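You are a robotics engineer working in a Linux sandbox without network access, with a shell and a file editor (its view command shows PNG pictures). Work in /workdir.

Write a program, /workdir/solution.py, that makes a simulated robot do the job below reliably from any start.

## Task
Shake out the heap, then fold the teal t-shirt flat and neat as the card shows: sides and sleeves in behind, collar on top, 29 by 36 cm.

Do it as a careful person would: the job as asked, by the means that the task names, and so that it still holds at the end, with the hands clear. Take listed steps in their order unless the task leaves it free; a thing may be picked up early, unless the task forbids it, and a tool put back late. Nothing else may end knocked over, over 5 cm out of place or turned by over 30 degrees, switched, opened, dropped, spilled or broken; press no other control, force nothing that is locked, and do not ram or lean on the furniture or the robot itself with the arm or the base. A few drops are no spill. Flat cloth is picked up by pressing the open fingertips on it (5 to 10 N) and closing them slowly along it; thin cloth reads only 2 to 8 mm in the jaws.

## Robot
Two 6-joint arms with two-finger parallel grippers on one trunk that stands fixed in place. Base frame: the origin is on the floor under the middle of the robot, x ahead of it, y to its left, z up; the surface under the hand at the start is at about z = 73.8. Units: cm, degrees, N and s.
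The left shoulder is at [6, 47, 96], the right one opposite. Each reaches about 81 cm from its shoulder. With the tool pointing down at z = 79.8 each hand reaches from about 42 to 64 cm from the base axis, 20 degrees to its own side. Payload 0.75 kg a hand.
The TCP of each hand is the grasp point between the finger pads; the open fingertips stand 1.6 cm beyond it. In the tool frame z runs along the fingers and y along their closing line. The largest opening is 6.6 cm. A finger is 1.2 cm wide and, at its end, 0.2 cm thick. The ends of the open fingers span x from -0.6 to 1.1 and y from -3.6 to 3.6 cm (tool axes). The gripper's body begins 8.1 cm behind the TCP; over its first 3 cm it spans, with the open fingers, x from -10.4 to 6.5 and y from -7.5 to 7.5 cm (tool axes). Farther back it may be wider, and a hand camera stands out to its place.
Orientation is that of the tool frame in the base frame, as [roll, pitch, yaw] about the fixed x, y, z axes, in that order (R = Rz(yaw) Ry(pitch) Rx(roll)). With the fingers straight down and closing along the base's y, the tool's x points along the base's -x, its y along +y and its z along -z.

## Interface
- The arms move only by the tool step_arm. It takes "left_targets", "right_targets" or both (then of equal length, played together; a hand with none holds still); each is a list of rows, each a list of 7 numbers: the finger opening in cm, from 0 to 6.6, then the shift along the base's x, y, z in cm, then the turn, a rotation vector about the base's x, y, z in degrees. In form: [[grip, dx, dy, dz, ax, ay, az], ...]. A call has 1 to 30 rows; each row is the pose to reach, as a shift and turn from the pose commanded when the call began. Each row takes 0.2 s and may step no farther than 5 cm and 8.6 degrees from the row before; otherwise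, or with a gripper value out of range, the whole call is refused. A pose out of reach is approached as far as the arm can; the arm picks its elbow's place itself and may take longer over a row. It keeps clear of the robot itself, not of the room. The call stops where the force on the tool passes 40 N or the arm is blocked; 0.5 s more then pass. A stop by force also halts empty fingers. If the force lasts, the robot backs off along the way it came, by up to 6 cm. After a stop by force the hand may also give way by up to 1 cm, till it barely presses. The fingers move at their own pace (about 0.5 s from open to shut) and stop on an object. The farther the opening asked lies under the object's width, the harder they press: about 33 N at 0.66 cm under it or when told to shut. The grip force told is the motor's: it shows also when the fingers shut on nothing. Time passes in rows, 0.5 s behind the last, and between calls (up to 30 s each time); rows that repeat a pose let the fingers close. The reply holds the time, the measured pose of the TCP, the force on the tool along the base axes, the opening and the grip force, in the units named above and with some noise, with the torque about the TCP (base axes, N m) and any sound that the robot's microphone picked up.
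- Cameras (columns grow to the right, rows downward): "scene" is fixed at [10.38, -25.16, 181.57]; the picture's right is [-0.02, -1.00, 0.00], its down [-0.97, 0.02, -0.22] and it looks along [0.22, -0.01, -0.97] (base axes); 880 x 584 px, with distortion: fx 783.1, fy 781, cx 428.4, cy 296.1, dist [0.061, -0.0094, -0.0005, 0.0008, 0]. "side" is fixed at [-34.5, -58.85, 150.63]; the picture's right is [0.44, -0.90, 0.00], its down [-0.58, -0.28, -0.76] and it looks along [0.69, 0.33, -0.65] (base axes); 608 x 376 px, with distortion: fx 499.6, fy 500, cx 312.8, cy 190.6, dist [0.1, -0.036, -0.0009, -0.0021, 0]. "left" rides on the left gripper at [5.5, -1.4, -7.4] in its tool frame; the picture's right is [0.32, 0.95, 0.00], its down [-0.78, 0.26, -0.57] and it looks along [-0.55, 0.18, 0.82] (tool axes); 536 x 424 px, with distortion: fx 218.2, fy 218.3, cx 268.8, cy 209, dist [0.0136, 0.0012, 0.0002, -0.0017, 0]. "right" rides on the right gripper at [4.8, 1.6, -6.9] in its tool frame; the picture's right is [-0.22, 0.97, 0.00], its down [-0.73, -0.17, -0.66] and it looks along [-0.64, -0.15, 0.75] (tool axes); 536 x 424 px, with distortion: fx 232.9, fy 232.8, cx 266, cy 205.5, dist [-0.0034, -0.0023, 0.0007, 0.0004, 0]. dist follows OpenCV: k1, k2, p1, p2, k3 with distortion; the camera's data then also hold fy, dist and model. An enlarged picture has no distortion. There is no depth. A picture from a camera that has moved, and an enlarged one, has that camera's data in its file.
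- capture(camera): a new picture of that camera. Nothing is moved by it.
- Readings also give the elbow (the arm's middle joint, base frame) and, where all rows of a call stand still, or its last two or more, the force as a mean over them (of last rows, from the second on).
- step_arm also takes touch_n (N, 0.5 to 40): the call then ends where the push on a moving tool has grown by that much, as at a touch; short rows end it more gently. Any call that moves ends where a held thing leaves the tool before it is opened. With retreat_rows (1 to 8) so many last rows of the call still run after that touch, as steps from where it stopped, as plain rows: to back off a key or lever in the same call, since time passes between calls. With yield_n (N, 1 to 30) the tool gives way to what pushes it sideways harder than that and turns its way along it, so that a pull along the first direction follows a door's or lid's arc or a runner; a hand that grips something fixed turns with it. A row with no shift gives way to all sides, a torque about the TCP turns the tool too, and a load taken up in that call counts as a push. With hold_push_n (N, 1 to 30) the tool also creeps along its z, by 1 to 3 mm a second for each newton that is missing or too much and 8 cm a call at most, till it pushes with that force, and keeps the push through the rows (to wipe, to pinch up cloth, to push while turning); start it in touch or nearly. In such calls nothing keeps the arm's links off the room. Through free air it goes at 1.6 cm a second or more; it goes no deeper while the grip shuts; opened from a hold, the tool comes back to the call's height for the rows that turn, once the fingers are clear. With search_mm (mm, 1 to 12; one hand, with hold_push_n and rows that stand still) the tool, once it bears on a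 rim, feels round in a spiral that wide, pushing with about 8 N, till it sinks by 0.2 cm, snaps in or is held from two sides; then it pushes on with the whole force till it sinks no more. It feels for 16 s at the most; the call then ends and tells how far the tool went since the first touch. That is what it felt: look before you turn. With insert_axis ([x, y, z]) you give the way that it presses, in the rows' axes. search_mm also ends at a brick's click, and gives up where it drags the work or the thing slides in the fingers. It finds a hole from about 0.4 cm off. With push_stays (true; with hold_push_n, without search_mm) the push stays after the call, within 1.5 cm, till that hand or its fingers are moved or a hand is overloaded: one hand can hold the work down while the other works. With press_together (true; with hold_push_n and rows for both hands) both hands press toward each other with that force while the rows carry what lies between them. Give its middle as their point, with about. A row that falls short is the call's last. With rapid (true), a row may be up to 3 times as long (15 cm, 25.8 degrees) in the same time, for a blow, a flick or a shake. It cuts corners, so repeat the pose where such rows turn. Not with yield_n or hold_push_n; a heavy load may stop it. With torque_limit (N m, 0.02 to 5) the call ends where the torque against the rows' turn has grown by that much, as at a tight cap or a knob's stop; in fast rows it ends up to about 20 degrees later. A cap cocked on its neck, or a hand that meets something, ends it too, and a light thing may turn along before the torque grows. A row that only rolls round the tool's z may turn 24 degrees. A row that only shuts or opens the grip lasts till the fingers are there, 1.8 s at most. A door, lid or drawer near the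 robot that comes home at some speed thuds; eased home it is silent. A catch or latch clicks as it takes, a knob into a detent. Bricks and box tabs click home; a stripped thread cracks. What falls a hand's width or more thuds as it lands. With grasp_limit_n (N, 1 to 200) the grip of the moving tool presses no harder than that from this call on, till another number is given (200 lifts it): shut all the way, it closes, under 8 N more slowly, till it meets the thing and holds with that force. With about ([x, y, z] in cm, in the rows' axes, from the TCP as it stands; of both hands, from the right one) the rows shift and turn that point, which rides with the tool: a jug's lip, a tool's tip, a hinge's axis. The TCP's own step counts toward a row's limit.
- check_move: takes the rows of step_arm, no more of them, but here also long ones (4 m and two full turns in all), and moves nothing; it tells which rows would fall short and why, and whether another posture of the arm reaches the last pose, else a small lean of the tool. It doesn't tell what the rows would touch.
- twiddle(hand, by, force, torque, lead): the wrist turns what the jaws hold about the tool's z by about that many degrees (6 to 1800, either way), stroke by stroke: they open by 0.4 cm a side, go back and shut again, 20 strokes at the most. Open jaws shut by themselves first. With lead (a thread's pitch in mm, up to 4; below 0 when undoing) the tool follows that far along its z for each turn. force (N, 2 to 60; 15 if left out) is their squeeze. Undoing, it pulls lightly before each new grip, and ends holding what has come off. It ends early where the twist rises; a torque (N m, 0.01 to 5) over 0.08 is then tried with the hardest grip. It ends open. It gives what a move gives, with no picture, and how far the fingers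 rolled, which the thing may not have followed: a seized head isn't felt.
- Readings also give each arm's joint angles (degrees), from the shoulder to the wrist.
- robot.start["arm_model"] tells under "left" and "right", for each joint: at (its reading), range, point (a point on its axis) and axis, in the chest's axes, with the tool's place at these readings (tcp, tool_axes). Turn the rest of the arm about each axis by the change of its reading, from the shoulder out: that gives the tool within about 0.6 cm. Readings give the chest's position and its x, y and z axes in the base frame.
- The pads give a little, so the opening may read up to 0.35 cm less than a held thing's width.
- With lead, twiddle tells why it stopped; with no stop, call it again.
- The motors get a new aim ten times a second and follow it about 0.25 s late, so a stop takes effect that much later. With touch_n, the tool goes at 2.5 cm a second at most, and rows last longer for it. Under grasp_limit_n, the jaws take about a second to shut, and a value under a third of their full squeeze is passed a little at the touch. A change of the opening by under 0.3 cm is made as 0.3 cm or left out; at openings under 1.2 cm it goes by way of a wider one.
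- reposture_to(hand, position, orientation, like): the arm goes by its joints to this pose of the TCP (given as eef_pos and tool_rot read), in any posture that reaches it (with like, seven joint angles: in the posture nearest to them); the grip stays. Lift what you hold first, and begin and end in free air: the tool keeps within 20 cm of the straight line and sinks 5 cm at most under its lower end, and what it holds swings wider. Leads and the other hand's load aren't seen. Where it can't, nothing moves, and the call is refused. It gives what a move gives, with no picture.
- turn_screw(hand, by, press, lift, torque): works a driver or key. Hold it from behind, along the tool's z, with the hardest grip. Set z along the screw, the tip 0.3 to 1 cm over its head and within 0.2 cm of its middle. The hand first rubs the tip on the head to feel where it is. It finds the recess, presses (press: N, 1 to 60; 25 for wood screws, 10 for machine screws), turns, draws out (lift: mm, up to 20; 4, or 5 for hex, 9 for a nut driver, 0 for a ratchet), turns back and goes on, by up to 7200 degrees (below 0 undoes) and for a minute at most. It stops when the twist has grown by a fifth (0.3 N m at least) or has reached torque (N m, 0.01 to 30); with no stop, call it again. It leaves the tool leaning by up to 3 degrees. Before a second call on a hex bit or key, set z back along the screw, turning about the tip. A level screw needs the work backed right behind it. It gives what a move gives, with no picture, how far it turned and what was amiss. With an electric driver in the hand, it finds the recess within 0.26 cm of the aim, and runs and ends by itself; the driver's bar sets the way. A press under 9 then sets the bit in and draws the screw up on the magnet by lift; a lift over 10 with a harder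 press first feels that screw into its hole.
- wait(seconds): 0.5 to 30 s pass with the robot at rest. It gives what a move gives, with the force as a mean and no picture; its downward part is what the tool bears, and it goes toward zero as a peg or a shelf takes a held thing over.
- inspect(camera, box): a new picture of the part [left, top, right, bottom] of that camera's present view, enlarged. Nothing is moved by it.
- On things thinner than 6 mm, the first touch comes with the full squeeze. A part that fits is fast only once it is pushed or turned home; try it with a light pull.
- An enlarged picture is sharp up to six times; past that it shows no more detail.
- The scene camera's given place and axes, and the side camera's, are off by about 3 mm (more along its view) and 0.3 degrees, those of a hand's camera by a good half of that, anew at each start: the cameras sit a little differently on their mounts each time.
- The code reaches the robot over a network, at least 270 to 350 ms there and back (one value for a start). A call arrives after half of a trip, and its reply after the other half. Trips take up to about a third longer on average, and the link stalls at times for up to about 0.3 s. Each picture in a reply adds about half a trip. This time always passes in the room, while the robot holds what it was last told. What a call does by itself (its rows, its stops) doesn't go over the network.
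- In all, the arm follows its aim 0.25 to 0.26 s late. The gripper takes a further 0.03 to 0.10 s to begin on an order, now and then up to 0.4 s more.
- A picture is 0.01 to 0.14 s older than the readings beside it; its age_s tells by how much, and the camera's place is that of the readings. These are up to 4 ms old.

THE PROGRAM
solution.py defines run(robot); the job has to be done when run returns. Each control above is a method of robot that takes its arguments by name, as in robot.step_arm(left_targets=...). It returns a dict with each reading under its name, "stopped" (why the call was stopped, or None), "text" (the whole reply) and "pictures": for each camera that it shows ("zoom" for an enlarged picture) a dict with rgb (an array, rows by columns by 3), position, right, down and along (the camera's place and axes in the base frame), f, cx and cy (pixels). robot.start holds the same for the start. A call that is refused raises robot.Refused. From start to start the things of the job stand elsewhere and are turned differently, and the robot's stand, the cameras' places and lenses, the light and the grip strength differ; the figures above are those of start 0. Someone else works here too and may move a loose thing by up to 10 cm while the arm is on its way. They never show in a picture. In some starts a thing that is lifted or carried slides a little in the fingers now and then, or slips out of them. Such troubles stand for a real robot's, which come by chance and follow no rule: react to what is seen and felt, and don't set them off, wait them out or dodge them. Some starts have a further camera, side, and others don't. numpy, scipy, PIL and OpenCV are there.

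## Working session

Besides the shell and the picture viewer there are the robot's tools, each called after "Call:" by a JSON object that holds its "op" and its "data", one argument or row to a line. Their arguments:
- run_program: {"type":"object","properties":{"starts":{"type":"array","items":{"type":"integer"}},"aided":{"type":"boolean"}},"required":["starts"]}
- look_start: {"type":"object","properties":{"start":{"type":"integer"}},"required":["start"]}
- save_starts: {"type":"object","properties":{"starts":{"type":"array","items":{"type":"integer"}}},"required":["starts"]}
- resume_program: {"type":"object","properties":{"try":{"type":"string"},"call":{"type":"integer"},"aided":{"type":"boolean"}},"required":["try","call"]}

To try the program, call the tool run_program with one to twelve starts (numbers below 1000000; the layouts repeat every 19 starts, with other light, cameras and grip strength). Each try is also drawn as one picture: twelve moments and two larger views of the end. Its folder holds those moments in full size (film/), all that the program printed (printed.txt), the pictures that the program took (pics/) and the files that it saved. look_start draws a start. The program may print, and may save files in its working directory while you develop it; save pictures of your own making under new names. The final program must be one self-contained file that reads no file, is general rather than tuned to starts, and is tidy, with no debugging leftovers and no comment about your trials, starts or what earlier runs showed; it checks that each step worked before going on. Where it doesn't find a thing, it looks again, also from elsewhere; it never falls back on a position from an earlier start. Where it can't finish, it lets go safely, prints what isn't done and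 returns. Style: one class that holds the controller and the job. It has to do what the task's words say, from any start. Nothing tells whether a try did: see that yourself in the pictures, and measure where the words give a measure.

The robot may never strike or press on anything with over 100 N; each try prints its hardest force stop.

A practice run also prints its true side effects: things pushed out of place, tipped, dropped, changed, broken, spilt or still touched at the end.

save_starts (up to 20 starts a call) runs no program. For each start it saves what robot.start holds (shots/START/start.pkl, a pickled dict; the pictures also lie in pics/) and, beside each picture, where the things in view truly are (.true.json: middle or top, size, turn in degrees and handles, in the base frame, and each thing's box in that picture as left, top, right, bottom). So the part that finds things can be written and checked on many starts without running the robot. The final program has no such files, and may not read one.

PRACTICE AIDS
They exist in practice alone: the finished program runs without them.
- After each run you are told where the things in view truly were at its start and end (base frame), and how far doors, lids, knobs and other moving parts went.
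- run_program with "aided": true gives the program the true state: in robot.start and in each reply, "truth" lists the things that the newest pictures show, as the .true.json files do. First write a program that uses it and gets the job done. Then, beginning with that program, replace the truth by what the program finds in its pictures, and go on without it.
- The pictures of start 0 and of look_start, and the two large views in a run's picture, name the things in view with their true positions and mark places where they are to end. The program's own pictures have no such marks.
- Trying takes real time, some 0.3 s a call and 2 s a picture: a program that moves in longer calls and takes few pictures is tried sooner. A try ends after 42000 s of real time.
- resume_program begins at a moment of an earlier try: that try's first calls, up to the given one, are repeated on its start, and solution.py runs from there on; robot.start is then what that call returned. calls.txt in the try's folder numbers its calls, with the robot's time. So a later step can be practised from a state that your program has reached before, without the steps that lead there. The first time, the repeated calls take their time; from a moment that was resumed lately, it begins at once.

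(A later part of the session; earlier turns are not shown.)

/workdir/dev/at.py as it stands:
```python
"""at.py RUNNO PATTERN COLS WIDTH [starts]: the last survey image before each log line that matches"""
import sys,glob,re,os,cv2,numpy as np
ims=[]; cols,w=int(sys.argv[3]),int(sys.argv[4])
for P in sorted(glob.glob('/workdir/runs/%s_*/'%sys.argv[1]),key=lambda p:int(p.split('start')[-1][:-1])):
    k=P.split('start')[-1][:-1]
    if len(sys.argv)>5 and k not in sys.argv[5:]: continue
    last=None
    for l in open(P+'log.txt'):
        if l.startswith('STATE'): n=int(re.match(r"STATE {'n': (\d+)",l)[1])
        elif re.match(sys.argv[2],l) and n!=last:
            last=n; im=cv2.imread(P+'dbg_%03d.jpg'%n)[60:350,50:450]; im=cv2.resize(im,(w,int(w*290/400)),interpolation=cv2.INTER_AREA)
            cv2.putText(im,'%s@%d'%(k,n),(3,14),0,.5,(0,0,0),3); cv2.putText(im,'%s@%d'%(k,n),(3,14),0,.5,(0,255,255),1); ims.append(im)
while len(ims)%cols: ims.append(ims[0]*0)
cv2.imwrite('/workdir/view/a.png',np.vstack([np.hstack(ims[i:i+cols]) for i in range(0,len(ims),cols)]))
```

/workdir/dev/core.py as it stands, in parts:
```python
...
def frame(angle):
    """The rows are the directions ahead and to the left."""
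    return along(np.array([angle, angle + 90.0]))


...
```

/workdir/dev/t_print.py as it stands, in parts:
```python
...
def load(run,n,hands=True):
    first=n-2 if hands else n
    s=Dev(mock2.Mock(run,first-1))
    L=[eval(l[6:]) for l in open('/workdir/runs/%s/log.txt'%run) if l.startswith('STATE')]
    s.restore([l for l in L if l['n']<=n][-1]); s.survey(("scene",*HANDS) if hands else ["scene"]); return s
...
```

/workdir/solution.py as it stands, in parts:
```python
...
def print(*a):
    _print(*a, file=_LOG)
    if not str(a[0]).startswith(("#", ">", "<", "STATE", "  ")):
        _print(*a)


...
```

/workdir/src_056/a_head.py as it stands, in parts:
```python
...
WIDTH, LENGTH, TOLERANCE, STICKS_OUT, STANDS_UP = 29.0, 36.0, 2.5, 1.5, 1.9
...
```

View /workdir/view/a.png

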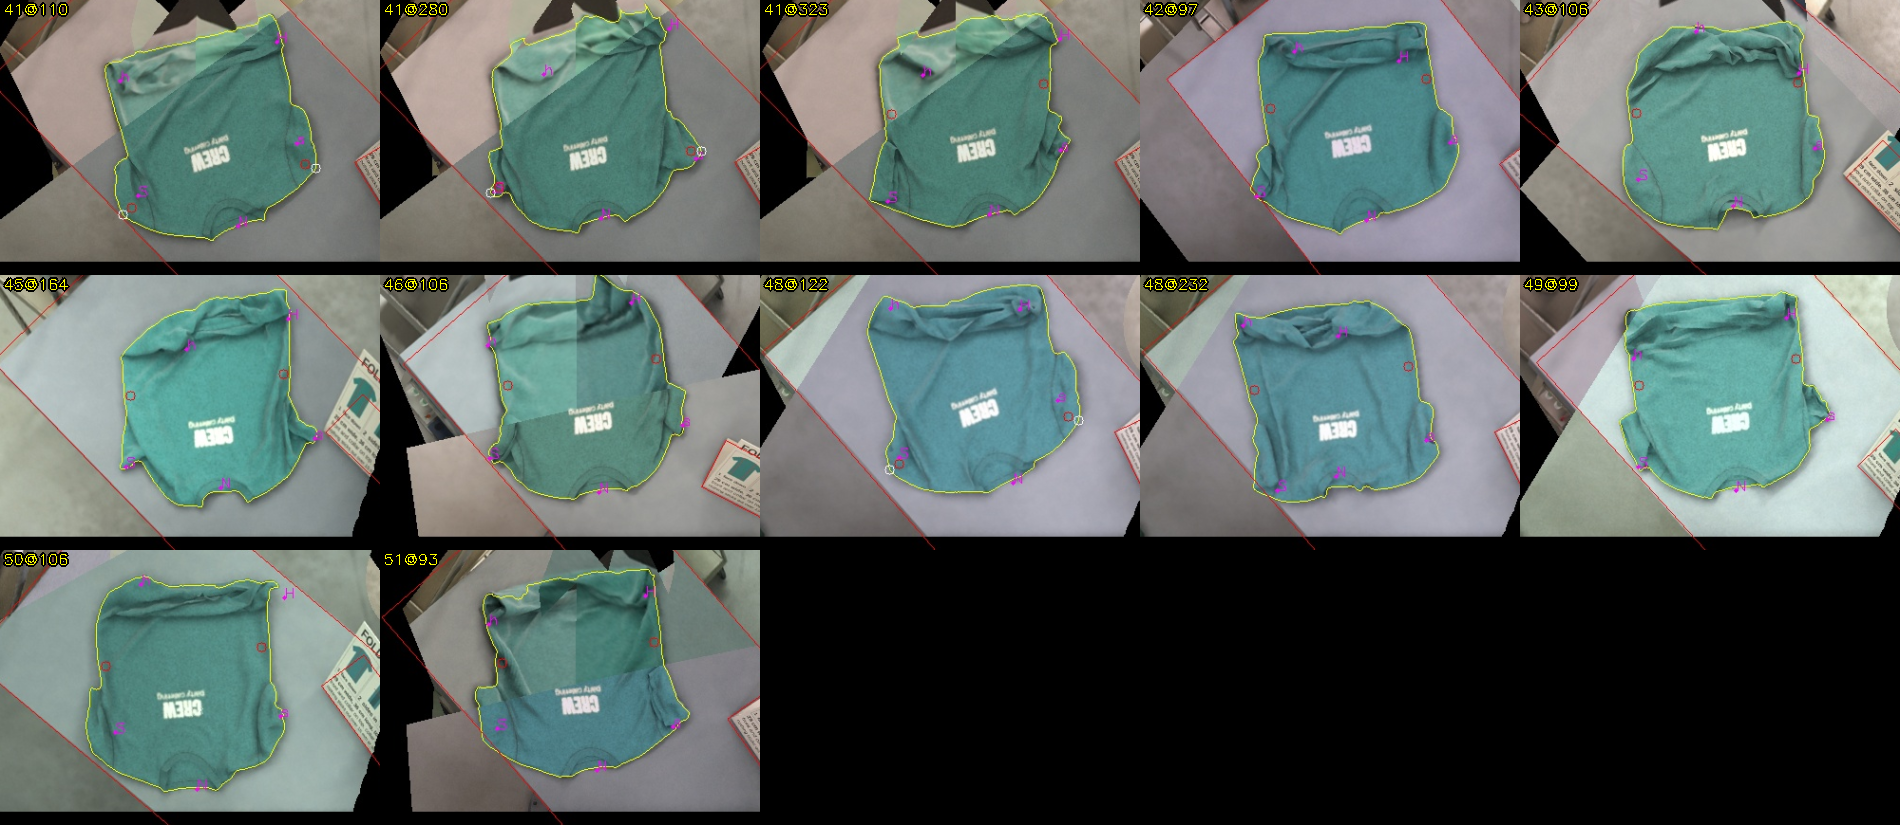

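```bash
cd /workdir; for k in 48 49 51 42; do echo == $k; awk '/^> fold_across/{p=1} p{print} /^< find_print/{if(p)exit}' runs/056_start$k/log.txt | grep -v STATE | cut -c1-210; done
```

```text
== 48
> fold_across {'left': [[59.65, 17.54], -82.5], 'right': [[66.0, -23.08], 97.5]}
> pinch {'left': [[59.65, 17.54], -82.5], 'right': [[66.0, -23.08], 97.5]} 3.5
#233 step_arm 2/7009 t=531.6 | l [59.5 18.5 80.5] e[-0.0 0.4 -0.2] F[0.4 -0.3 0.4] w3.53 g0 | r [65.1 -23.8 80.4] e[-0.5 0.2 -0.2] F[0.8 -0.1 0.5] w3.56 g0
#234 left 1/7010
< offset_seen [0.2, -0.4]
#235 right 1/7011
< offset_seen [0.0, 0.2]
#236 step_arm 5/7015 t=534.3 | l [59.5 18.3 77.2] e[-0.3 0.6 -0.6] F[-3.2 1.3 0.7] w3.53 g0 | r [65.0 -23.8 77.5] e[-0.6 -0.0 0.0] F[-3.4 -0.3 3.6] w3.53 g0
#237 step_arm 22/7037 t=536.8 | l [60.3 17.3 76.9] e[0.5 -0.4 -0.3] F[-5.3 2.6 7.3] w3.50 g0 | r [65.8 -23.6 77.5] e[0.2 0.2 -0.0] F[-5.0 -1.6 7.6] w3.53 g0
#238 step_arm 43/7080 t=541.0 | l [60.5 17.1 76.8] e[0.2 -0.2 -0.0] F[0.5 1.5 8.6] w0.56 g7 | r [66.2 -23.3 77.5] e[0.4 0.2 -0.0] F[2.0 0.1 8.9] w0.17 g32
#239 step_arm 14/7094 t=542.5 | l [59.6 17.4 79.0] e[-0.9 0.3 -2.8] F[1.1 0.3 -1.8] w0.53 g6 | r [65.4 -23.6 80.0] e[-0.8 -0.2 -2.5] F[3.7 0.9 -1.8] w0.17 g33
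#240 step_arm 12/7106 t=544.2 | l [59.7 17.4 79.5] e[-0.8 0.2 -2.4] F[4.7 -1.6 -0.8] w0.46 g14
#241 step_arm 8/7114 t=545.4 | l [59.7 17.3 79.5] e[-0.8 0.2 -2.4] F[3.2 -1.2 -2.8] w0.36 g32
< note_hold [[63.36, -3.1], 8.03, 40.89]
#242 step_arm 26/7140 t=548.7 | l [52.0 17.9 121.3] e[-0.3 -0.3 -0.8] F[-3.1 1.6 -2.8] w0.36 g33 | r [58.3 -26.4 121.1] e[-0.3 0.2 -1.0] F[-3.2 -0.7 -3.7] w0.17 g33
< best_place [[65.0, -2.0], 18.0]
#243 step_arm 59/7199 t=555.2 | l [57.5 17.6 77.2] e[-1.0 -0.3 -0.5] F[-4.6 2.5 2.9] w0.36 g33 | r [71.0 -22.1 77.4] e[-0.5 -0.2 -0.3] F[-0.4 -0.4 2.5] w0.17 g33
#244 step_arm 26/7225 t=559.3 | l [48.4 44.5 117.8] e[0.4 0.5 -1.3] F[0.8 0.3 -1.2] w6.53 g0 | r [48.3 -51.9 118.2] e[0.3 0.1 -0.9] F[-3.1 0.5 -3.1] w6.57 g0
< fold_across 18.0
> scoop 18.0
#245 scene 1/7226
#246 left 1/7227
#247 right 1/7228
   TRUTH [[43.0, -28.9, 75.1], [31.8, 12.9, 75.1], [33.1, 7.3, 79.5], [50.6, -31.3, 75.1]] neck [31.1, -13.9, 75.6] open 0.49 top 79.5
< find_print [[51.21, -9.74], 26.0]
== 49
> fold_across {'left': [[61.01, 16.14], -81.75], 'right': [[67.97, -24.88], 98.25]}
> pinch {'left': [[61.01, 16.14], -81.75], 'right': [[67.97, -24.88], 98.25]} 3.5
#100 step_arm 6/2793 t=217.7 | l [60.5 16.9 78.2] e[-0.3 -0.0 -0.6] F[0.6 -0.4 1.1] w3.50 g0 | r [67.1 -25.7 77.7] e[-0.2 -0.0 -1.0] F[-2.3 0.0 1.0] w3.46 g0
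#101 left 7/2800
< offset_seen [0.0, 0.0]
#102 right 10/2810
< offset_seen [-0.2, -0.2]
#103 step_arm 28/2838 t=220.4 | l [60.3 16.9 75.1] e[-0.5 -0.0 -0.7] F[-0.8 1.3 0.9] w3.50 g0 | r [67.2 -25.9 75.6] e[0.1 -0.1 -0.1] F[-4.5 -1.1 8.2] w3.46 g0
#104 step_arm 46/2885 t=223.0 | l [61.0 16.6 74.8] e[0.2 -0.3 -0.2] F[-5.7 2.6 6.0] w3.49 g0 | r [67.3 -25.9 75.6] e[0.2 -0.1 -0.0] F[-3.9 -1.3 8.3] w3.46 g0
#105 step_arm 89/2974 t=227.6 | l [61.4 16.5 74.8] e[0.4 -0.1 -0.1] F[1.2 0.1 4.8] w0.18 g33 | r [67.5 -25.9 75.6] e[0.1 0.1 -0.0] F[-0.1 0.8 9.5] w0.19 g33
#106 step_arm 29/3002 t=229.0 | l [60.8 16.8 77.2] e[-0.7 0.3 -2.6] F[2.7 -1.7 -1.9] w0.18 g32 | r [66.8 -26.1 78.0] e[-0.7 -0.2 -2.6] F[5.5 1.6 -2.3] w0.19 g33
< note_hold [[64.44, -4.7], 8.13, 42.8]
#107 step_arm 76/3078 t=232.6 | l [53.0 17.4 118.8] e[-0.2 -0.1 -1.4] F[0.1 -1.9 -0.4] w0.18 g33 | r [59.6 -28.8 119.5] e[-0.2 0.5 -0.7] F[-4.3 0.0 -4.0] w0.19 g33
< best_place [[65.0, -2.0], 18.0]
#108 step_arm 140/3219 t=239.2 | l [57.6 18.6 75.4] e[-0.6 -0.2 -0.4] F[-1.9 -0.1 3.3] w0.18 g33 | r [71.9 -23.0 75.5] e[0.1 -0.2 -0.2] F[2.0 0.9 8.1] w0.18 g34
#109 step_arm 42/3261 t=243.4 | l [48.2 44.0 115.8] e[0.2 0.0 -1.4] F[0.2 0.2 -1.1] w6.58 g0 | r [48.2 -51.9 116.5] e[0.2 0.1 -0.7] F[-3.2 0.8 -2.9] w6.58 g0
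< fold_across 18.0
> scoop 18.0
#110 scene 1/3262
#111 left 1/3263
#112 right 1/3264
   TRUTH [[44.7, -34.4, 73.3], [28.7, 6.6, 73.3], [35.5, 12.9, 74.8], [57.4, -34.0, 73.9]] neck [32.4, -10.5, 74.6] open 0.5 top 77.7
< find_print [[53.8, -7.33], 21.5]
== 51
> fold_across {'left': [[60.24, 15.43], -83.5], 'right': [[65.78, -24.4], 96.5]}
> pinch {'left': [[60.24, 15.43], -83.5], 'right': [[65.78, -24.4], 96.5]} 3.5
#94 step_arm 4/2998 t=219.9 | l [59.8 16.4 78.4] e[-0.3 0.2 -0.5] F[-0.1 -0.9 1.3] w3.47 g0 | r [65.2 -25.6 78.1] e[-0.2 -0.3 -0.7] F[-0.4 0.2 1.5] w3.47 g0
#95 left 2/3000
< offset_seen [-0.4, 0.0]
#96 right 1/3001
< offset_seen [0.2, 0.0]
#97 step_arm 19/3020 t=222.4 | l [59.4 16.5 75.4] e[-0.3 0.3 -0.4] F[0.6 0.3 1.0] w3.47 g0 | r [65.5 -25.4 75.7] e[-0.1 -0.2 -0.0] F[-4.9 -2.5 8.8] w3.47 g0
#98 step_arm 59/3079 t=224.8 | l [59.9 15.9 74.8] e[0.2 -0.3 -0.6] F[-3.0 1.1 6.4] w3.44 g0 | r [65.6 -25.3 75.7] e[0.0 -0.1 0.0] F[-2.4 -1.0 7.5] w3.47 g0
#99 step_arm 113/3192 t=229.8 | l [60.0 15.7 74.8] e[0.1 -0.2 0.0] F[0.9 0.9 7.7] w0.43 g4 | r [65.8 -25.3 75.7] e[0.1 0.0 -0.0] F[0.6 0.6 8.7] w0.34 g8
#100 step_arm 33/3225 t=231.2 | l [59.4 15.9 77.5] e[-0.6 0.3 -2.3] F[3.9 -1.1 -2.1] w0.37 g4 | r [65.1 -25.5 78.2] e[-0.6 -0.3 -2.5] F[2.9 1.4 -1.9] w0.31 g6
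#101 step_arm 28/3253 t=232.9 | l [59.3 16.0 77.6] e[-0.7 0.3 -2.2] F[4.0 -2.2 -2.0] w0.31 g15 | r [65.1 -25.6 78.2] e[-0.6 -0.3 -2.5] F[4.2 1.1 -1.3] w0.25 g14
#102 step_arm 25/3277 t=234.4 | l [59.3 16.0 77.6] e[-0.7 0.3 -2.2] F[4.8 -2.7 -2.3] w0.28 g33 | r [65.1 -25.6 78.2] e[-0.6 -0.3 -2.5] F[4.1 0.9 -2.3] w0.22 g34
< note_hold [[62.88, -4.82], 8.05, 41.34]
#103 step_arm 64/3341 t=237.4 | l [51.5 16.2 118.9] e[-0.2 -0.5 -1.4] F[-3.3 1.3 -3.3] w0.28 g33 | r [58.2 -27.9 119.0] e[0.1 0.7 -1.3] F[-2.0 0.0 -2.1] w0.19 g33
< best_place [[65.0, -2.0], 18.0]
#104 step_arm 106/3447 t=243.9 | l [57.6 17.9 75.5] e[-0.9 -0.2 -0.4] F[-4.4 2.8 3.0] w0.28 g32 | r [71.3 -22.4 75.5] e[-0.2 -0.3 -0.4] F[-0.1 -0.2 3.1] w0.19 g33
#105 step_arm 53/3501 t=248.1 | l [48.4 44.1 115.6] e[0.4 0.1 -1.7] F[2.0 0.3 -0.2] w6.57 g0 | r [48.2 -52.3 116.9] e[0.2 -0.3 -0.4] F[-3.2 1.5 -3.1] w6.57 g0
< fold_across 18.0
> scoop 18.0
#106 scene 1/3502
#107 left 1/3502
#108 right 1/3503
   TRUTH [[41.6, -31.9, 73.2], [28.0, 11.3, 70.8], [38.6, 21.0, 69.2], [53.4, -31.5, 74.3]] neck [36.9, -12.7, 74.1] open 0.51 top 75.9
< find_print [[52.89, -5.75], 22.0]
== 42
> fold_across {'left': [[61.49, 13.34], -80.75], 'right': [[69.18, -27.66], 99.25]}
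> pinch {'left': [[61.49, 13.34], -80.75], 'right': [[69.18, -27.66], 99.25]} 3.5
#98 step_arm 3/3392 t=239.8 | l [61.1 14.1 79.0] e[-0.1 -0.1 -0.2] F[-0.7 0.0 0.3] w3.46 g0 | r [67.9 -28.0 78.7] e[-0.6 0.2 -0.5] F[1.9 -0.8 1.1] w3.51 g0
#99 left 1/3392
< offset_seen [0.0, 0.2]
#100 right 1/3393
< offset_seen [0.2, 0.4]
#101 step_arm 12/3405 t=242.2 | l [60.9 14.5 75.8] e[-0.3 0.1 -0.3] F[-2.1 0.5 1.0] w3.46 g0 | r [68.1 -27.8 75.9] e[-0.7 0.1 -0.4] F[-4.2 -0.2 5.0] w3.54 g0
#102 step_arm 44/3449 t=244.6 | l [61.9 14.0 75.4] e[0.7 -0.4 -0.4] F[-4.9 2.4 5.6] w3.46 g0 | r [69.0 -27.6 75.9] e[0.2 0.2 0.0] F[-5.5 -0.9 6.9] w3.54 g0
#103 step_arm 87/3536 t=249.5 | l [62.0 13.6 75.4] e[0.1 -0.4 -0.0] F[0.4 -0.1 7.3] w0.24 g33 | r [69.2 -27.4 75.8] e[0.2 0.2 -0.1] F[0.5 0.5 6.5] w0.19 g33
#104 step_arm 26/3561 t=250.9 | l [61.4 13.9 78.0] e[-0.6 0.3 -2.4] F[3.9 -1.6 -2.1] w0.22 g33 | r [68.5 -27.6 78.3] e[-0.7 -0.2 -2.5] F[5.8 1.1 -1.6] w0.19 g33
< note_hold [[65.58, -6.91], 9.95, 41.68]
#105 step_arm 67/3628 t=255.0 | l [53.8 14.0 119.7] e[0.1 -0.4 -1.0] F[-0.1 -0.5 0.6] w0.22 g33 | r [61.9 -30.5 120.0] e[0.2 0.5 -0.7] F[0.8 0.3 -0.1] w0.19 g33
< best_place [[65.0, -2.0], 18.0]
#106 step_arm 112/3740 t=261.4 | l [57.8 18.3 76.1] e[-0.6 0.0 -0.2] F[-5.6 3.3 3.9] w0.22 g33 | r [71.3 -22.5 76.1] e[-0.3 -0.2 -0.2] F[-0.8 -0.3 2.5] w0.19 g33
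#107 step_arm 50/3791 t=265.7 | l [48.7 44.2 116.6] e[0.7 0.2 -1.1] F[1.8 -0.2 1.1] w6.59 g0 | r [47.8 -52.5 117.4] e[-0.2 -0.5 -0.3] F[-4.1 1.7 -2.5] w6.59 g0
< fold_across 18.0
> scoop 18.0
#108 scene 2/3792
#109 left 1/3793
#110 right 1/3794
   TRUTH [[44.2, -33.5, 73.7], [28.8, 10.4, 72.8], [37.9, 19.5, 66.4], [57.9, -33.8, 73.9]] neck [33.1, -12.6, 73.7] open 0.51 top 77.4
< find_print [[51.41, -7.44], 20.5]
```

```bash
cd /workdir; cat > dev/cv.py <<'E'
"""cv.py COLS WIDTH RUN:CALL...: captured pictures side by side"""
import sys,glob,pickle,cv2,numpy as np
ims=[]; C,w=int(sys.argv[1]),int(sys.argv[2])
for a in sys.argv[3:]:
    r,ns=a.split(':')
    for n in ns.split(','):
        f=glob.glob('/workdir/runs/%s/cap_%03d_*.pkl'%(r.replace('_','_start'),int(n)))[0]
        im=cv2.imdecode(pickle.load(open(f,'rb'))[3]['rgb'],1); im=cv2.resize(im,(w,int(w*.72)),interpolation=cv2.INTER_AREA)
        for c,t in(((0,0,0),3),((0,255,255),1)): cv2.putText(im,r+':'+n,(3,14),0,.5,c,t)
        ims.append(im)
while len(ims)%C: ims.append(ims[0]*0)
cv2.imwrite('/workdir/view/a.png',np.vstack([np.hstack(ims[i:i+C]) for i in range(0,len(ims),C)]))
E
ls runs/056_start48 | grep "cap_2[0-9]" | tr '\n' ' '; ls runs/056_start49 | grep "cap_\(0[89]\|10\)" | tr '\n' ' '
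```

```text
cap_204_scene.pkl cap_209_scene.pkl cap_210_left.pkl cap_211_right.pkl cap_213_right.pkl cap_214_left.pkl cap_227_scene.pkl cap_230_scene.pkl cap_231_left.pkl cap_232_right.pkl cap_234_left.pkl cap_235_right.pkl cap_245_scene.pkl cap_246_left.pkl cap_247_right.pkl cap_248_scene.pkl cap_082_left.pkl cap_083_right.pkl cap_094_scene.pkl cap_097_scene.pkl cap_098_left.pkl cap_099_right.pkl cap_101_left.pkl cap_102_right.pkl 
```

```bash
cd /workdir; python3 dev/cv.py 3 640 056_49:94,97,110 056_48:227,230,245
```

```text
(no output)
```

View /workdir/view/a.png

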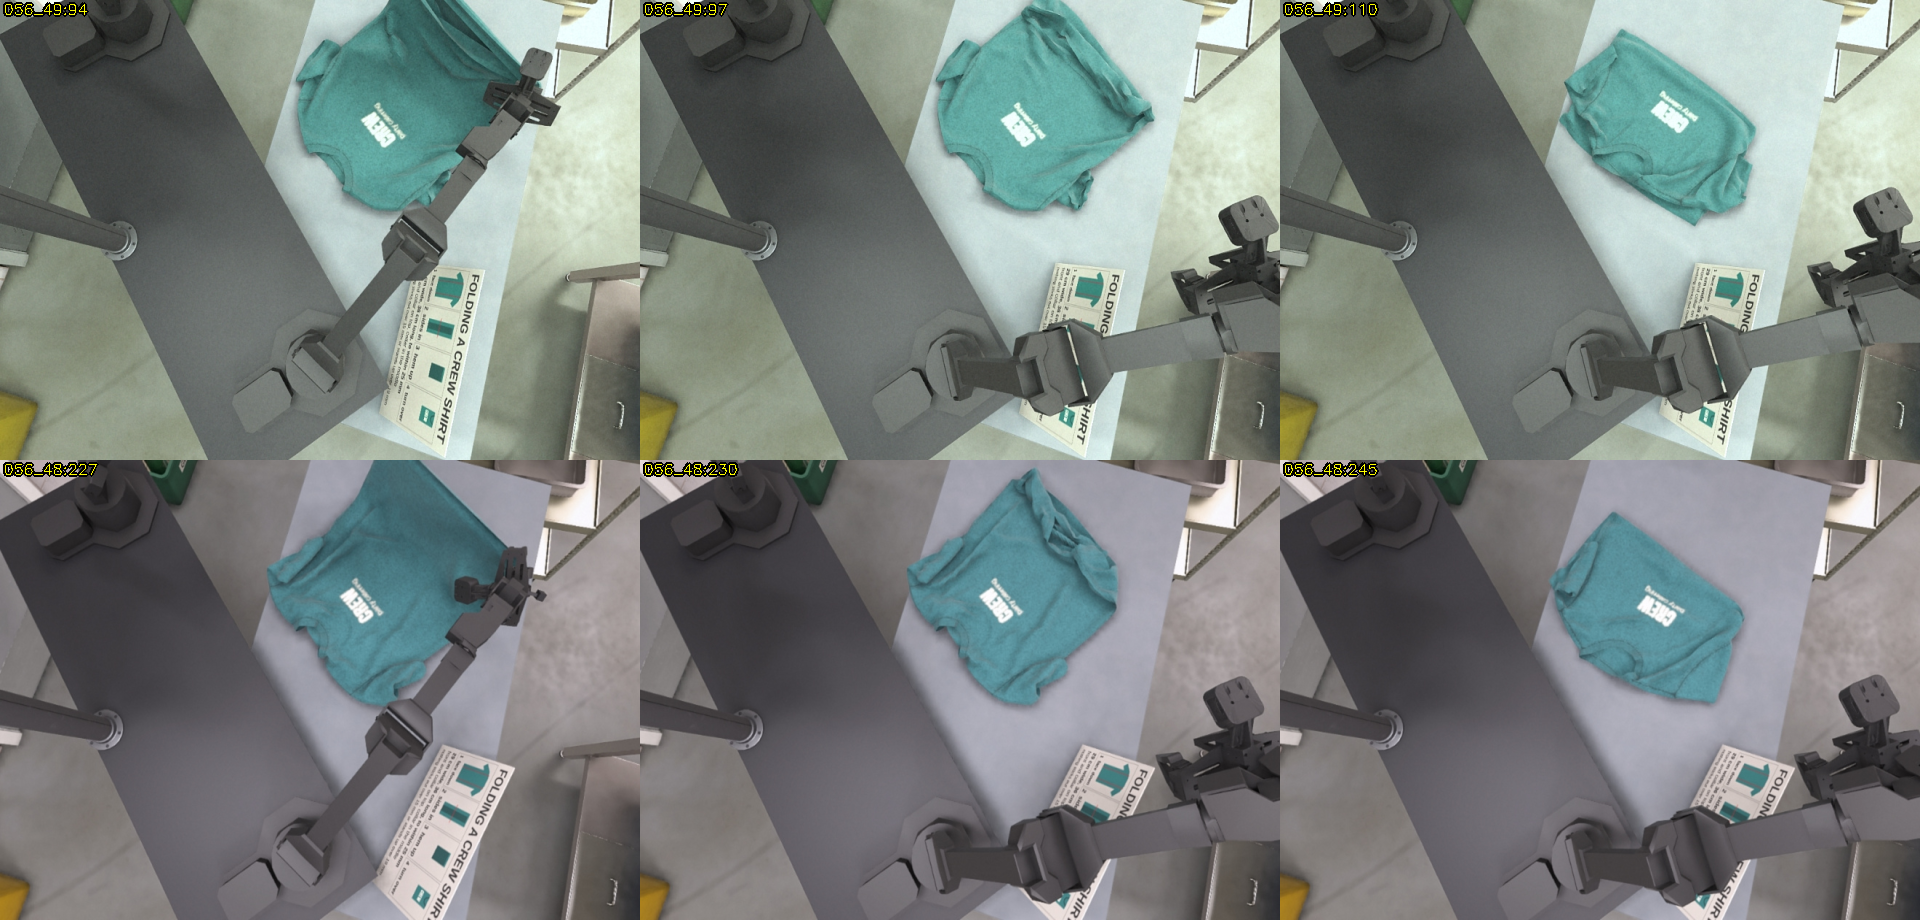

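```bash
cd /workdir; cat > dev/sidep.py <<'E'
import sys,glob,re; sys.path.insert(0,'/workdir/dev')
from core import *
for P in [p for r in sys.argv[1:] for p in sorted(glob.glob('/workdir/runs/%s_*/'%r))]:
    L=open(P+'log.txt').read().split('\n')
    for i in [i for i,l in enumerate(L) if l.startswith('> scoop')]:
        M=L[i:i+9]; F=[eval(l[13:]) for l in M if l.startswith('< find_print')]
        G=[eval(l[13:]) for l in L[:i] if l.startswith('< find_print')]
        if not F or not G: continue
        def loc(t,f):
            c=np.array(eval(re.search(r'TRUTH (.*) neck',t)[1])+[eval(re.search(r'neck (\[.*?\])',t)[1])])[:,:2]
            return (c-f[0])@frame(f[1]).T
        a=loc([l for l in L[:i] if 'TRUTH' in l][-1],G[-1]); b=loc([l for l in M if 'TRUTH' in l][0],F[0])
        j=max(k for k in range(i) if L[k].startswith('> pinch')); sh=[l for l in L[j:i] if len(re.findall(r'w0\.',l))==2]
        rest=[l for l in L[j:i] if 'note_hold' in l][0].split()[-1]; ho=[l for l in L[:j] if l.startswith('< hang_out')][-1:]
        caps=[re.match(r'#(\d+)',l)[1] for l in L[j:i] if re.match(r'#\d+ (left|right)',l)]
        print('%-12s neck open %5.1f %4.1f folded %5.1f %4.1f | hems %5.1f %5.1f mid %4.1f'%(P.split('/')[-2],*a[4],*b[4],*b[np.argsort(b[:2,1]),0],b[:2,1].mean()),re.findall(r'w0\.\d+',sh[-1]),rest,ho and ho[0][10:],caps,[l for l in M if 'TRUTH' in l][0].split()[-1])
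E
python3 dev/sidep.py 028 033 035 044 056; grep -o "min(sides\[hand\], 25) - [0-9.]*\|sides\[hand\] - [0-9.]*" runs/0{28,33,35,44,56}_start*/solution.py | awk -F'[_:]' '{print $1,$3}' | uniq
```

```text
028_start12  neck open   0.4 13.7 folded -13.2  9.8 | hems   7.8  -4.6 mid -30.3 ['w0.29', 'w0.30'] note_hold  46.98 [] 79.3
028_start17  neck open  -7.8  0.3 folded -16.3  4.5 | hems -17.9  -3.6 mid  9.3 ['w0.28', 'w0.20'] note_hold  46.98 [] 79.4
028_start3   neck open  -6.0 18.2 folded -15.7  9.2 | hems  -2.2  15.0 mid -24.2 ['w0.15', 'w0.34'] note_hold  46.98 [] 77.5
033_start12  neck open -15.0 -1.2 folded -18.1 -0.3 | hems -14.9 -18.6 mid  1.5 ['w0.23', 'w0.19'] 42.11]  46.98 ['110', '111'] 78.7
033_start15  neck open -13.8 -0.5 folded -17.1 -0.4 | hems -18.1  -9.7 mid  4.9 ['w0.22', 'w0.23'] 40.02]  46.98 ['147', '148', '156', '158'] 77.8
033_start3   neck open -13.8  2.1 folded -18.1  2.6 | hems -16.5 -11.6 mid  3.0 ['w0.27', 'w0.19'] 39.27]  43.5 ['134', '135'] 77.7
033_start5   neck open -14.3 -4.4 folded -18.5 -2.3 | hems -16.7  -6.6 mid  5.3 ['w0.29', 'w0.22'] 42.27]  46.98 ['162', '163'] 78.3
033_start7   neck open -17.8 -4.1 folded -19.2 -2.0 | hems  -9.9 -15.3 mid -5.4 ['w0.18', 'w0.30'] 38.66]  43.5 ['205', '206'] 77.6
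033_start9   neck open -13.9  2.7 folded -17.5  4.2 | hems -18.6 -15.4 mid  3.7 ['w0.20', 'w0.20'] 41.54]  46.98 ['120', '121'] 76.9
035_start0   neck open -13.8  2.0 folded -18.8  2.0 | hems -13.4  -8.9 mid  2.3 ['w0.28', 'w0.20'] 39.15]  44.9 ['76', '77'] 78.0
035_start13  neck open -13.0  1.1 folded -18.4  3.8 | hems -18.7 -13.4 mid  5.6 ['w0.28', 'w0.25'] 40.85]  44.87 ['94', '95', '103', '105'] 77.4
035_start2   neck open -10.4  2.1 folded -16.3  1.2 | hems -18.4 -14.7 mid  3.5 ['w0.19', 'w0.27'] 40.73]  43.1 ['163', '164'] 77.3
035_start35  neck open  -7.6  2.0 folded -18.2 -0.4 | hems -20.6 -10.6 mid  2.7 ['w0.20', 'w0.31'] 38.75]  46.13 ['79', '80', '86', '88'] 77.5
035_start4   neck open -11.4 -4.9 folded -18.4 -2.1 | hems  -9.3  -7.1 mid  7.0 ['w0.26', 'w0.26'] 40.82]  47.27 ['112', '113'] 78.1
035_start6   neck open -16.2 -1.0 folded -17.3 -0.1 | hems  -1.3 -16.8 mid  6.5 ['w0.27', 'w0.20'] 43.74]  44.53 ['119', '120'] 78.3
035_start8   neck open -13.6  1.6 folded -17.9  1.0 | hems -14.0 -15.7 mid  4.6 ['w0.20', 'w0.25'] 39.13]  47.9 ['90', '91'] 77.2
044_start14  neck open -17.9 -2.3 folded -18.3 -0.0 | hems -12.1 -14.2 mid -2.2 ['w0.24', 'w0.22'] 41.69]  47.09 ['113', '114'] 78.0
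044_start16  neck open -15.6  1.3 folded -18.2  0.9 | hems  -2.4 -16.4 mid -2.5 ['w0.32', 'w0.19'] 43.66]  51.09 ['105', '106'] 76.3
044_start17  neck open -14.8  0.8 folded -19.9  2.3 | hems -11.7 -10.8 mid  0.4 ['w0.20', 'w0.20'] 39.67]  47.09 ['98', '99', '105', '107'] 77.3
044_start22  neck open -16.1  0.0 folded -18.0 -0.4 | hems -16.6 -12.9 mid  3.7 ['w0.30', 'w0.20'] 43.43]  47.09 ['125', '126'] 79.2
044_start34  neck open -18.4  0.6 folded -18.3  0.7 | hems -15.2 -11.3 mid  1.0 ['w0.29', 'w0.32'] 42.42]  47.09 ['99', '100'] 78.6
044_start9   neck open -15.8 -2.0 folded -19.1  1.8 | hems -20.6 -16.1 mid  1.8 ['w0.20', 'w0.17'] 43.57]  51.09 ['128', '129', '135', '137'] 76.3
056_start41  neck open -15.2  0.1 folded -20.0  0.9 | hems -17.6 -18.2 mid -2.1 ['w0.18', 'w0.16'] 41.49]  51.09 ['325', '326'] 77.5
056_start42  neck open -17.8 -0.3 folded -19.0  1.6 | hems -15.9 -14.9 mid  1.4 ['w0.22', 'w0.19'] 41.68]  51.09 ['99', '100'] 77.4
056_start43  neck open -13.0  1.1 folded -18.9  2.2 | hems -18.4 -16.0 mid  1.1 ['w0.25', 'w0.19'] 43.71]  51.09 ['108', '109'] 79.3
056_start45  neck open -11.5 -0.2 folded -18.4 -1.6 | hems -17.6 -17.0 mid -1.5 ['w0.22', 'w0.22'] 41.86]  51.09 ['166', '167'] 77.9
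056_start46  neck open -16.3  1.6 folded -18.5  2.1 | hems -20.2 -12.2 mid  4.3 ['w0.20', 'w0.23'] 41.22]  51.09 ['108', '109'] 77.0
056_start48  neck open  -9.9  1.8 folded -19.9  5.1 | hems -15.8  -7.5 mid  7.6 ['w0.36', 'w0.17'] 40.89]  55.43 ['234', '235'] 79.5
056_start49  neck open -15.9  1.1 folded -21.1  4.9 | hems -18.4 -18.2 mid  0.2 ['w0.18', 'w0.18'] 42.8]  47.09 ['101', '102'] 77.7
056_start50  neck open -19.4 -1.9 folded -19.6 -2.5 | hems  -8.3 -18.2 mid -5.3 ['w0.43', 'w0.29'] 40.8]  47.09 ['108', '109'] 78.5
056_start51  neck open -15.5 -2.9 folded -17.4 -0.5 | hems -20.3 -16.7 mid  2.6 ['w0.28', 'w0.19'] 41.34]  47.09 ['95', '96'] 75.9
runs/028 min(sides[hand], 25) - 2.2
runs/033 min(sides[hand], 25) - 2.0
runs/035 min(sides[hand], 25) - 2.0
runs/044 min(sides[hand], 25) - 2.0
runs/056 min(sides[hand], 25) - 2.0
```

```bash
cd /workdir; grep -B22 "^SET" runs/056_start47/log.txt | grep -v STATE | cut -c1-190 | head -48; grep -B14 "^SET" runs/056_start45/log.txt | grep -v STATE | cut -c1-190; ls runs/056_start47 | grep dbg | tr '\n' ' '
```

```text
< offset_seen [-0.4, -0.2]
#41 step_arm 24/1154 t=75.8 | r [41.1 10.0 76.4] e[0.3 -0.2 0.2] F[-1.0 -1.7 2.5] w3.98 g0
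#42 step_arm 42/1197 t=78.3 | r [41.1 10.4 76.4] e[0.4 0.1 -0.0] F[-2.0 -4.0 6.5] w3.98 g0
#43 step_arm 68/1265 t=82.1 | r [40.9 10.8 76.3] e[-0.2 0.4 -0.1] F[-0.2 -1.7 5.7] w0.49 g6
#44 step_arm 25/1290 t=83.5 | r [40.6 10.3 78.7] e[-0.3 -0.6 -2.6] F[2.3 3.7 -2.6] w0.47 g6
#45 step_arm 20/1310 t=85.0 | r [40.6 10.2 78.7] e[-0.3 -0.6 -2.6] F[2.4 3.6 -2.2] w0.43 g13
#46 step_arm 19/1329 t=86.6 | r [40.6 10.2 78.7] e[-0.3 -0.6 -2.6] F[2.3 4.0 -1.8] w0.40 g24
> dangle right
#47 step_arm 20/1349 t=87.9 | r [40.8 10.6 87.1] e[-0.1 -0.2 -0.9] F[-3.0 -5.7 -1.4] w0.40 g24
#48 step_arm 110/1460 t=95.6 | l [18.3 22.9 112.0] e[0.1 -0.0 -0.1] F[0.9 -1.3 2.3] w6.61 g0 | r [34.6 -8.1 155.4] e[0.3 0.6 -0.7] F[-1.5 -1.1 -5.7] w0.40 g24
#49 left 5/1464
< dangle 70.5
> take_lowest right 70.5
#50 step_arm 39/1503 t=98.9 | l [48.0 44.0 117.7] e[0.0 -0.0 -0.3] F[-1.8 -0.7 -2.2] w6.61 g0 | r [63.4 -8.8 115.2] e[0.2 -0.0 -1.4] F[-4.1 -4.0 -3.7] w0.38 g24
#51 scene 5/1509
   TRUTH [[54.6, -8.7, 75.9], [59.4, -9.8, 106.3], [68.6, -8.4, 73.9], [33.3, -17.1, 73.9]] neck [53.7, -2.3, 74.0] open 0.19 top 116.2
> look_closely left [34.25, -8.75]
#52 step_arm 44/1553 t=102.5 | l [28.1 3.1 88.7] e[-0.2 0.3 -0.4] F[-0.7 2.4 -0.9] w6.61 g0
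#53 left 5/1558
   TRUTH [[54.6, -8.6, 75.9], [59.4, -9.9, 106.3], [68.6, -8.4, 73.9], [33.3, -17.1, 73.9]] neck [53.7, -2.3, 74.0] open 0.19 top 116.2
SET 102 the shirt's tip was not found ['hold_far_ends', 'take_lowest']
--
#63 step_arm 31/1795 t=121.3 | r [46.5 -4.8 80.9] e[-0.1 0.1 0.2] F[1.5 0.6 2.1] w4.95 g0
#64 step_arm 55/1850 t=123.8 | r [46.6 -4.8 80.0] e[-0.1 -0.0 -0.9] F[-0.2 -1.5 3.2] w4.97 g0
#65 step_arm 64/1915 t=126.2 | r [46.8 -4.8 79.7] e[0.1 0.0 -0.4] F[1.2 1.3 5.4] w4.97 g0
#66 step_arm 97/2012 t=129.8 | r [46.9 -5.1 79.2] e[0.1 -0.3 -0.4] F[-1.9 -1.5 3.7] w0.85 g21
#67 step_arm 37/2049 t=131.2 | r [46.4 -5.4 82.1] e[-0.6 -0.3 -2.2] F[0.7 -0.2 -1.9] w0.83 g20
< take_heap right
> hold_far_ends right
> dangle right
#68 step_arm 19/2067 t=132.2 | r [46.5 -5.2 86.1] e[-0.5 -0.1 -2.0] F[-0.9 -0.3 -1.6] w0.81 g20
#69 step_arm 107/2174 t=139.1 | l [18.5 23.0 112.2] e[0.3 0.1 0.1] F[0.2 -0.3 1.8] w6.57 g0 | r [34.7 -8.0 155.8] e[0.5 0.8 -0.2] F[-1.7 -3.0 -5.9] w0.81 g20
#70 left 5/2179
< dangle 63.0
> take_lowest right 63.0
#71 step_arm 49/2228 t=142.5 | l [48.0 44.1 117.7] e[0.0 0.1 -0.4] F[-2.6 -0.9 -1.8] w6.57 g0 | r [63.2 -8.6 108.0] e[-0.0 0.1 -1.1] F[-4.6 -2.7 -3.1] w0.79 g19
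#72 scene 6/2233
   TRUTH [[50.4, -13.7, 74.0], [59.9, -11.2, 97.0], [67.4, -7.1, 80.3], [41.2, -10.4, 74.3]] neck [55.6, -1.8, 74.6] open 0.15 top 110.4
> look_closely left [34.25, -8.75]
#73 step_arm 50/2283 t=146.0 | l [28.0 3.2 88.5] e[-0.4 0.3 -0.6] F[-1.3 2.1 0.5] w6.57 g0
#74 left 6/2289
   TRUTH [[50.4, -13.7, 74.0], [59.9, -11.1, 97.0], [67.8, -7.2, 80.3], [41.2, -10.4, 74.3]] neck [55.6, -1.8, 74.6] open 0.15 top 110.4
SET 146 the shirt's tip was not found ['hold_far_ends', 'take_lowest']
--
< offset_seen [-1.0, -1.0]
#234 step_arm 14/7143 t=503.7 | r [38.1 1.5 76.9] e[-0.2 0.0 0.3] F[1.3 2.3 1.0] w4.00 g0
#235 step_arm 27/7170 t=506.1 | r [38.5 1.6 76.2] e[0.1 0.2 -0.8] F[-2.7 -4.9 6.5] w3.98 g0
#236 step_arm 40/7209 t=509.6 | r [38.6 2.0 76.0] e[0.1 0.3 -0.2] F[2.2 4.8 7.8] w0.43 g5
#45 step_arm 39/1378 t=94.1 | l [54.0 32.2 137.4] e[0.0 -2.7 -0.8] F[-3.3 -5.8 -4.8] w0.33 g33 | r [53.8 -40.1 137.6] e[-0.2 2.8 -0.6] F[-3.7 6.6 -4.4] w0.30 g33
< hang_out 77.79
#46 step_arm 117/1495 t=101.2 | l [71.6 29.7 83.5] e[-0.2 -0.2 -0.6] F[-1.7 0.7 0.2] w0.33 g33 | r [71.9 -33.6 84.0] e[-0.6 0.1 -0.2] F[1.4 0.2 0.8] w0.26 g33
#47 step_arm 29/1523 t=102.7 | l [69.6 30.1 77.7] e[-0.1 0.1 -0.3] F[0.3 -0.9 1.3] w0.33 g33 | r [70.1 -33.7 77.9] e[-0.4 -0.2 -0.0] F[2.4 0.9 2.6] w0.26 g32
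#48 scene 7/1530
   TRUTH [[62.1, -0.1, 74.9], [69.5, 28.6, 75.4], [80.3, -16.9, 74.8], [72.8, -36.2, 77.7]] neck [71.8, -34.1, 76.6] open 0.27 top 80.0
< spread [-4.0, {'left': [69.75, 30.0], 'right': [70.5, -33.5]}]
< corner [60.2, -1.8]
< corner [60.2, -1.8]
< corner [60.2, -1.8]
< is_hem False
< corner [60.5, -0.8]
#49 step_arm 103/1633 t=108.5 | l [48.8 44.2 118.0] e[0.8 0.2 -1.2] F[4.3 0.5 2.6] w6.59 g0
SET 108 the shirt's corners lie out of reach ['hold_hem', 'take']
dbg_008.jpg dbg_023.jpg dbg_038.jpg dbg_051.jpg dbg_053.jpg dbg_054.jpg dbg_060.jpg dbg_072.jpg dbg_074.jpg dbg_075.jpg dbg_081.jpg dbg_099.jpg dbg_110.jpg dbg_121.jpg dbg_123.jpg dbg_140.jpg dbg_158.jpg dbg_170.jpg dbg_184.jpg dbg_186.jpg dbg_201.jpg dbg_219.jpg dbg_231.jpg dbg_244.jpg dbg_246.jpg dbg_247.jpg 
```

```bash
cd /workdir; python3 - <<'E'
import cv2,numpy as np,pickle
P='runs/056_start47/'
a=np.hstack([cv2.imread(P+'dbg_%03d.jpg'%n) for n in (51,53,72,74)])
b=np.hstack([cv2.resize(cv2.imdecode(pickle.load(open(P+f,'rb'))[3]['rgb'],1),(520,400)) for f in ('cap_051_scene.pkl','cap_053_left.pkl','cap_072_scene.pkl','cap_074_left.pkl')])
cv2.imwrite('view/a.png',np.vstack([a,b]))
E
```

```text
(no output)
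```

View /workdir/view/a.png

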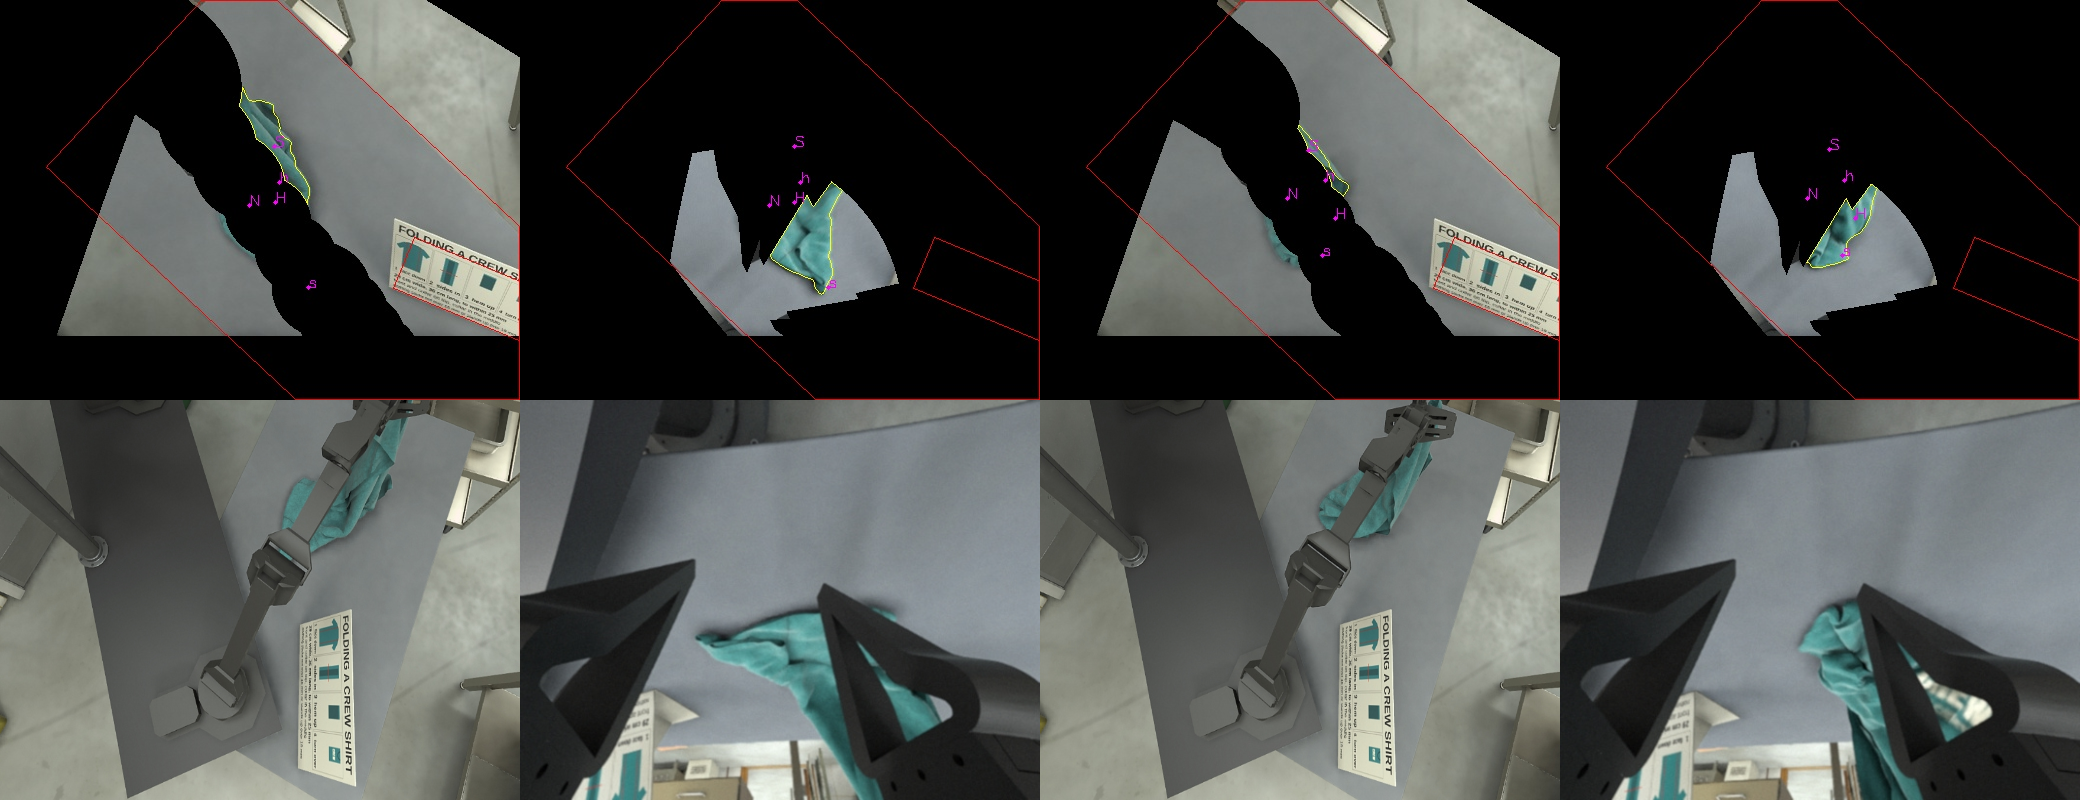

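```bash
cd /workdir; python3 dev/at.py 056 '< lay_sides' 5 400; cp view/a.png view/b.png; python3 dev/at.py 044 '< lay_sides' 5 400; python3 - <<'E'
import cv2,numpy as np
cv2.imwrite('/workdir/view/a.png',np.vstack([cv2.imread('/workdir/view/%s.png'%k) for k in 'ba']))
E
```

```text
(no output)
```

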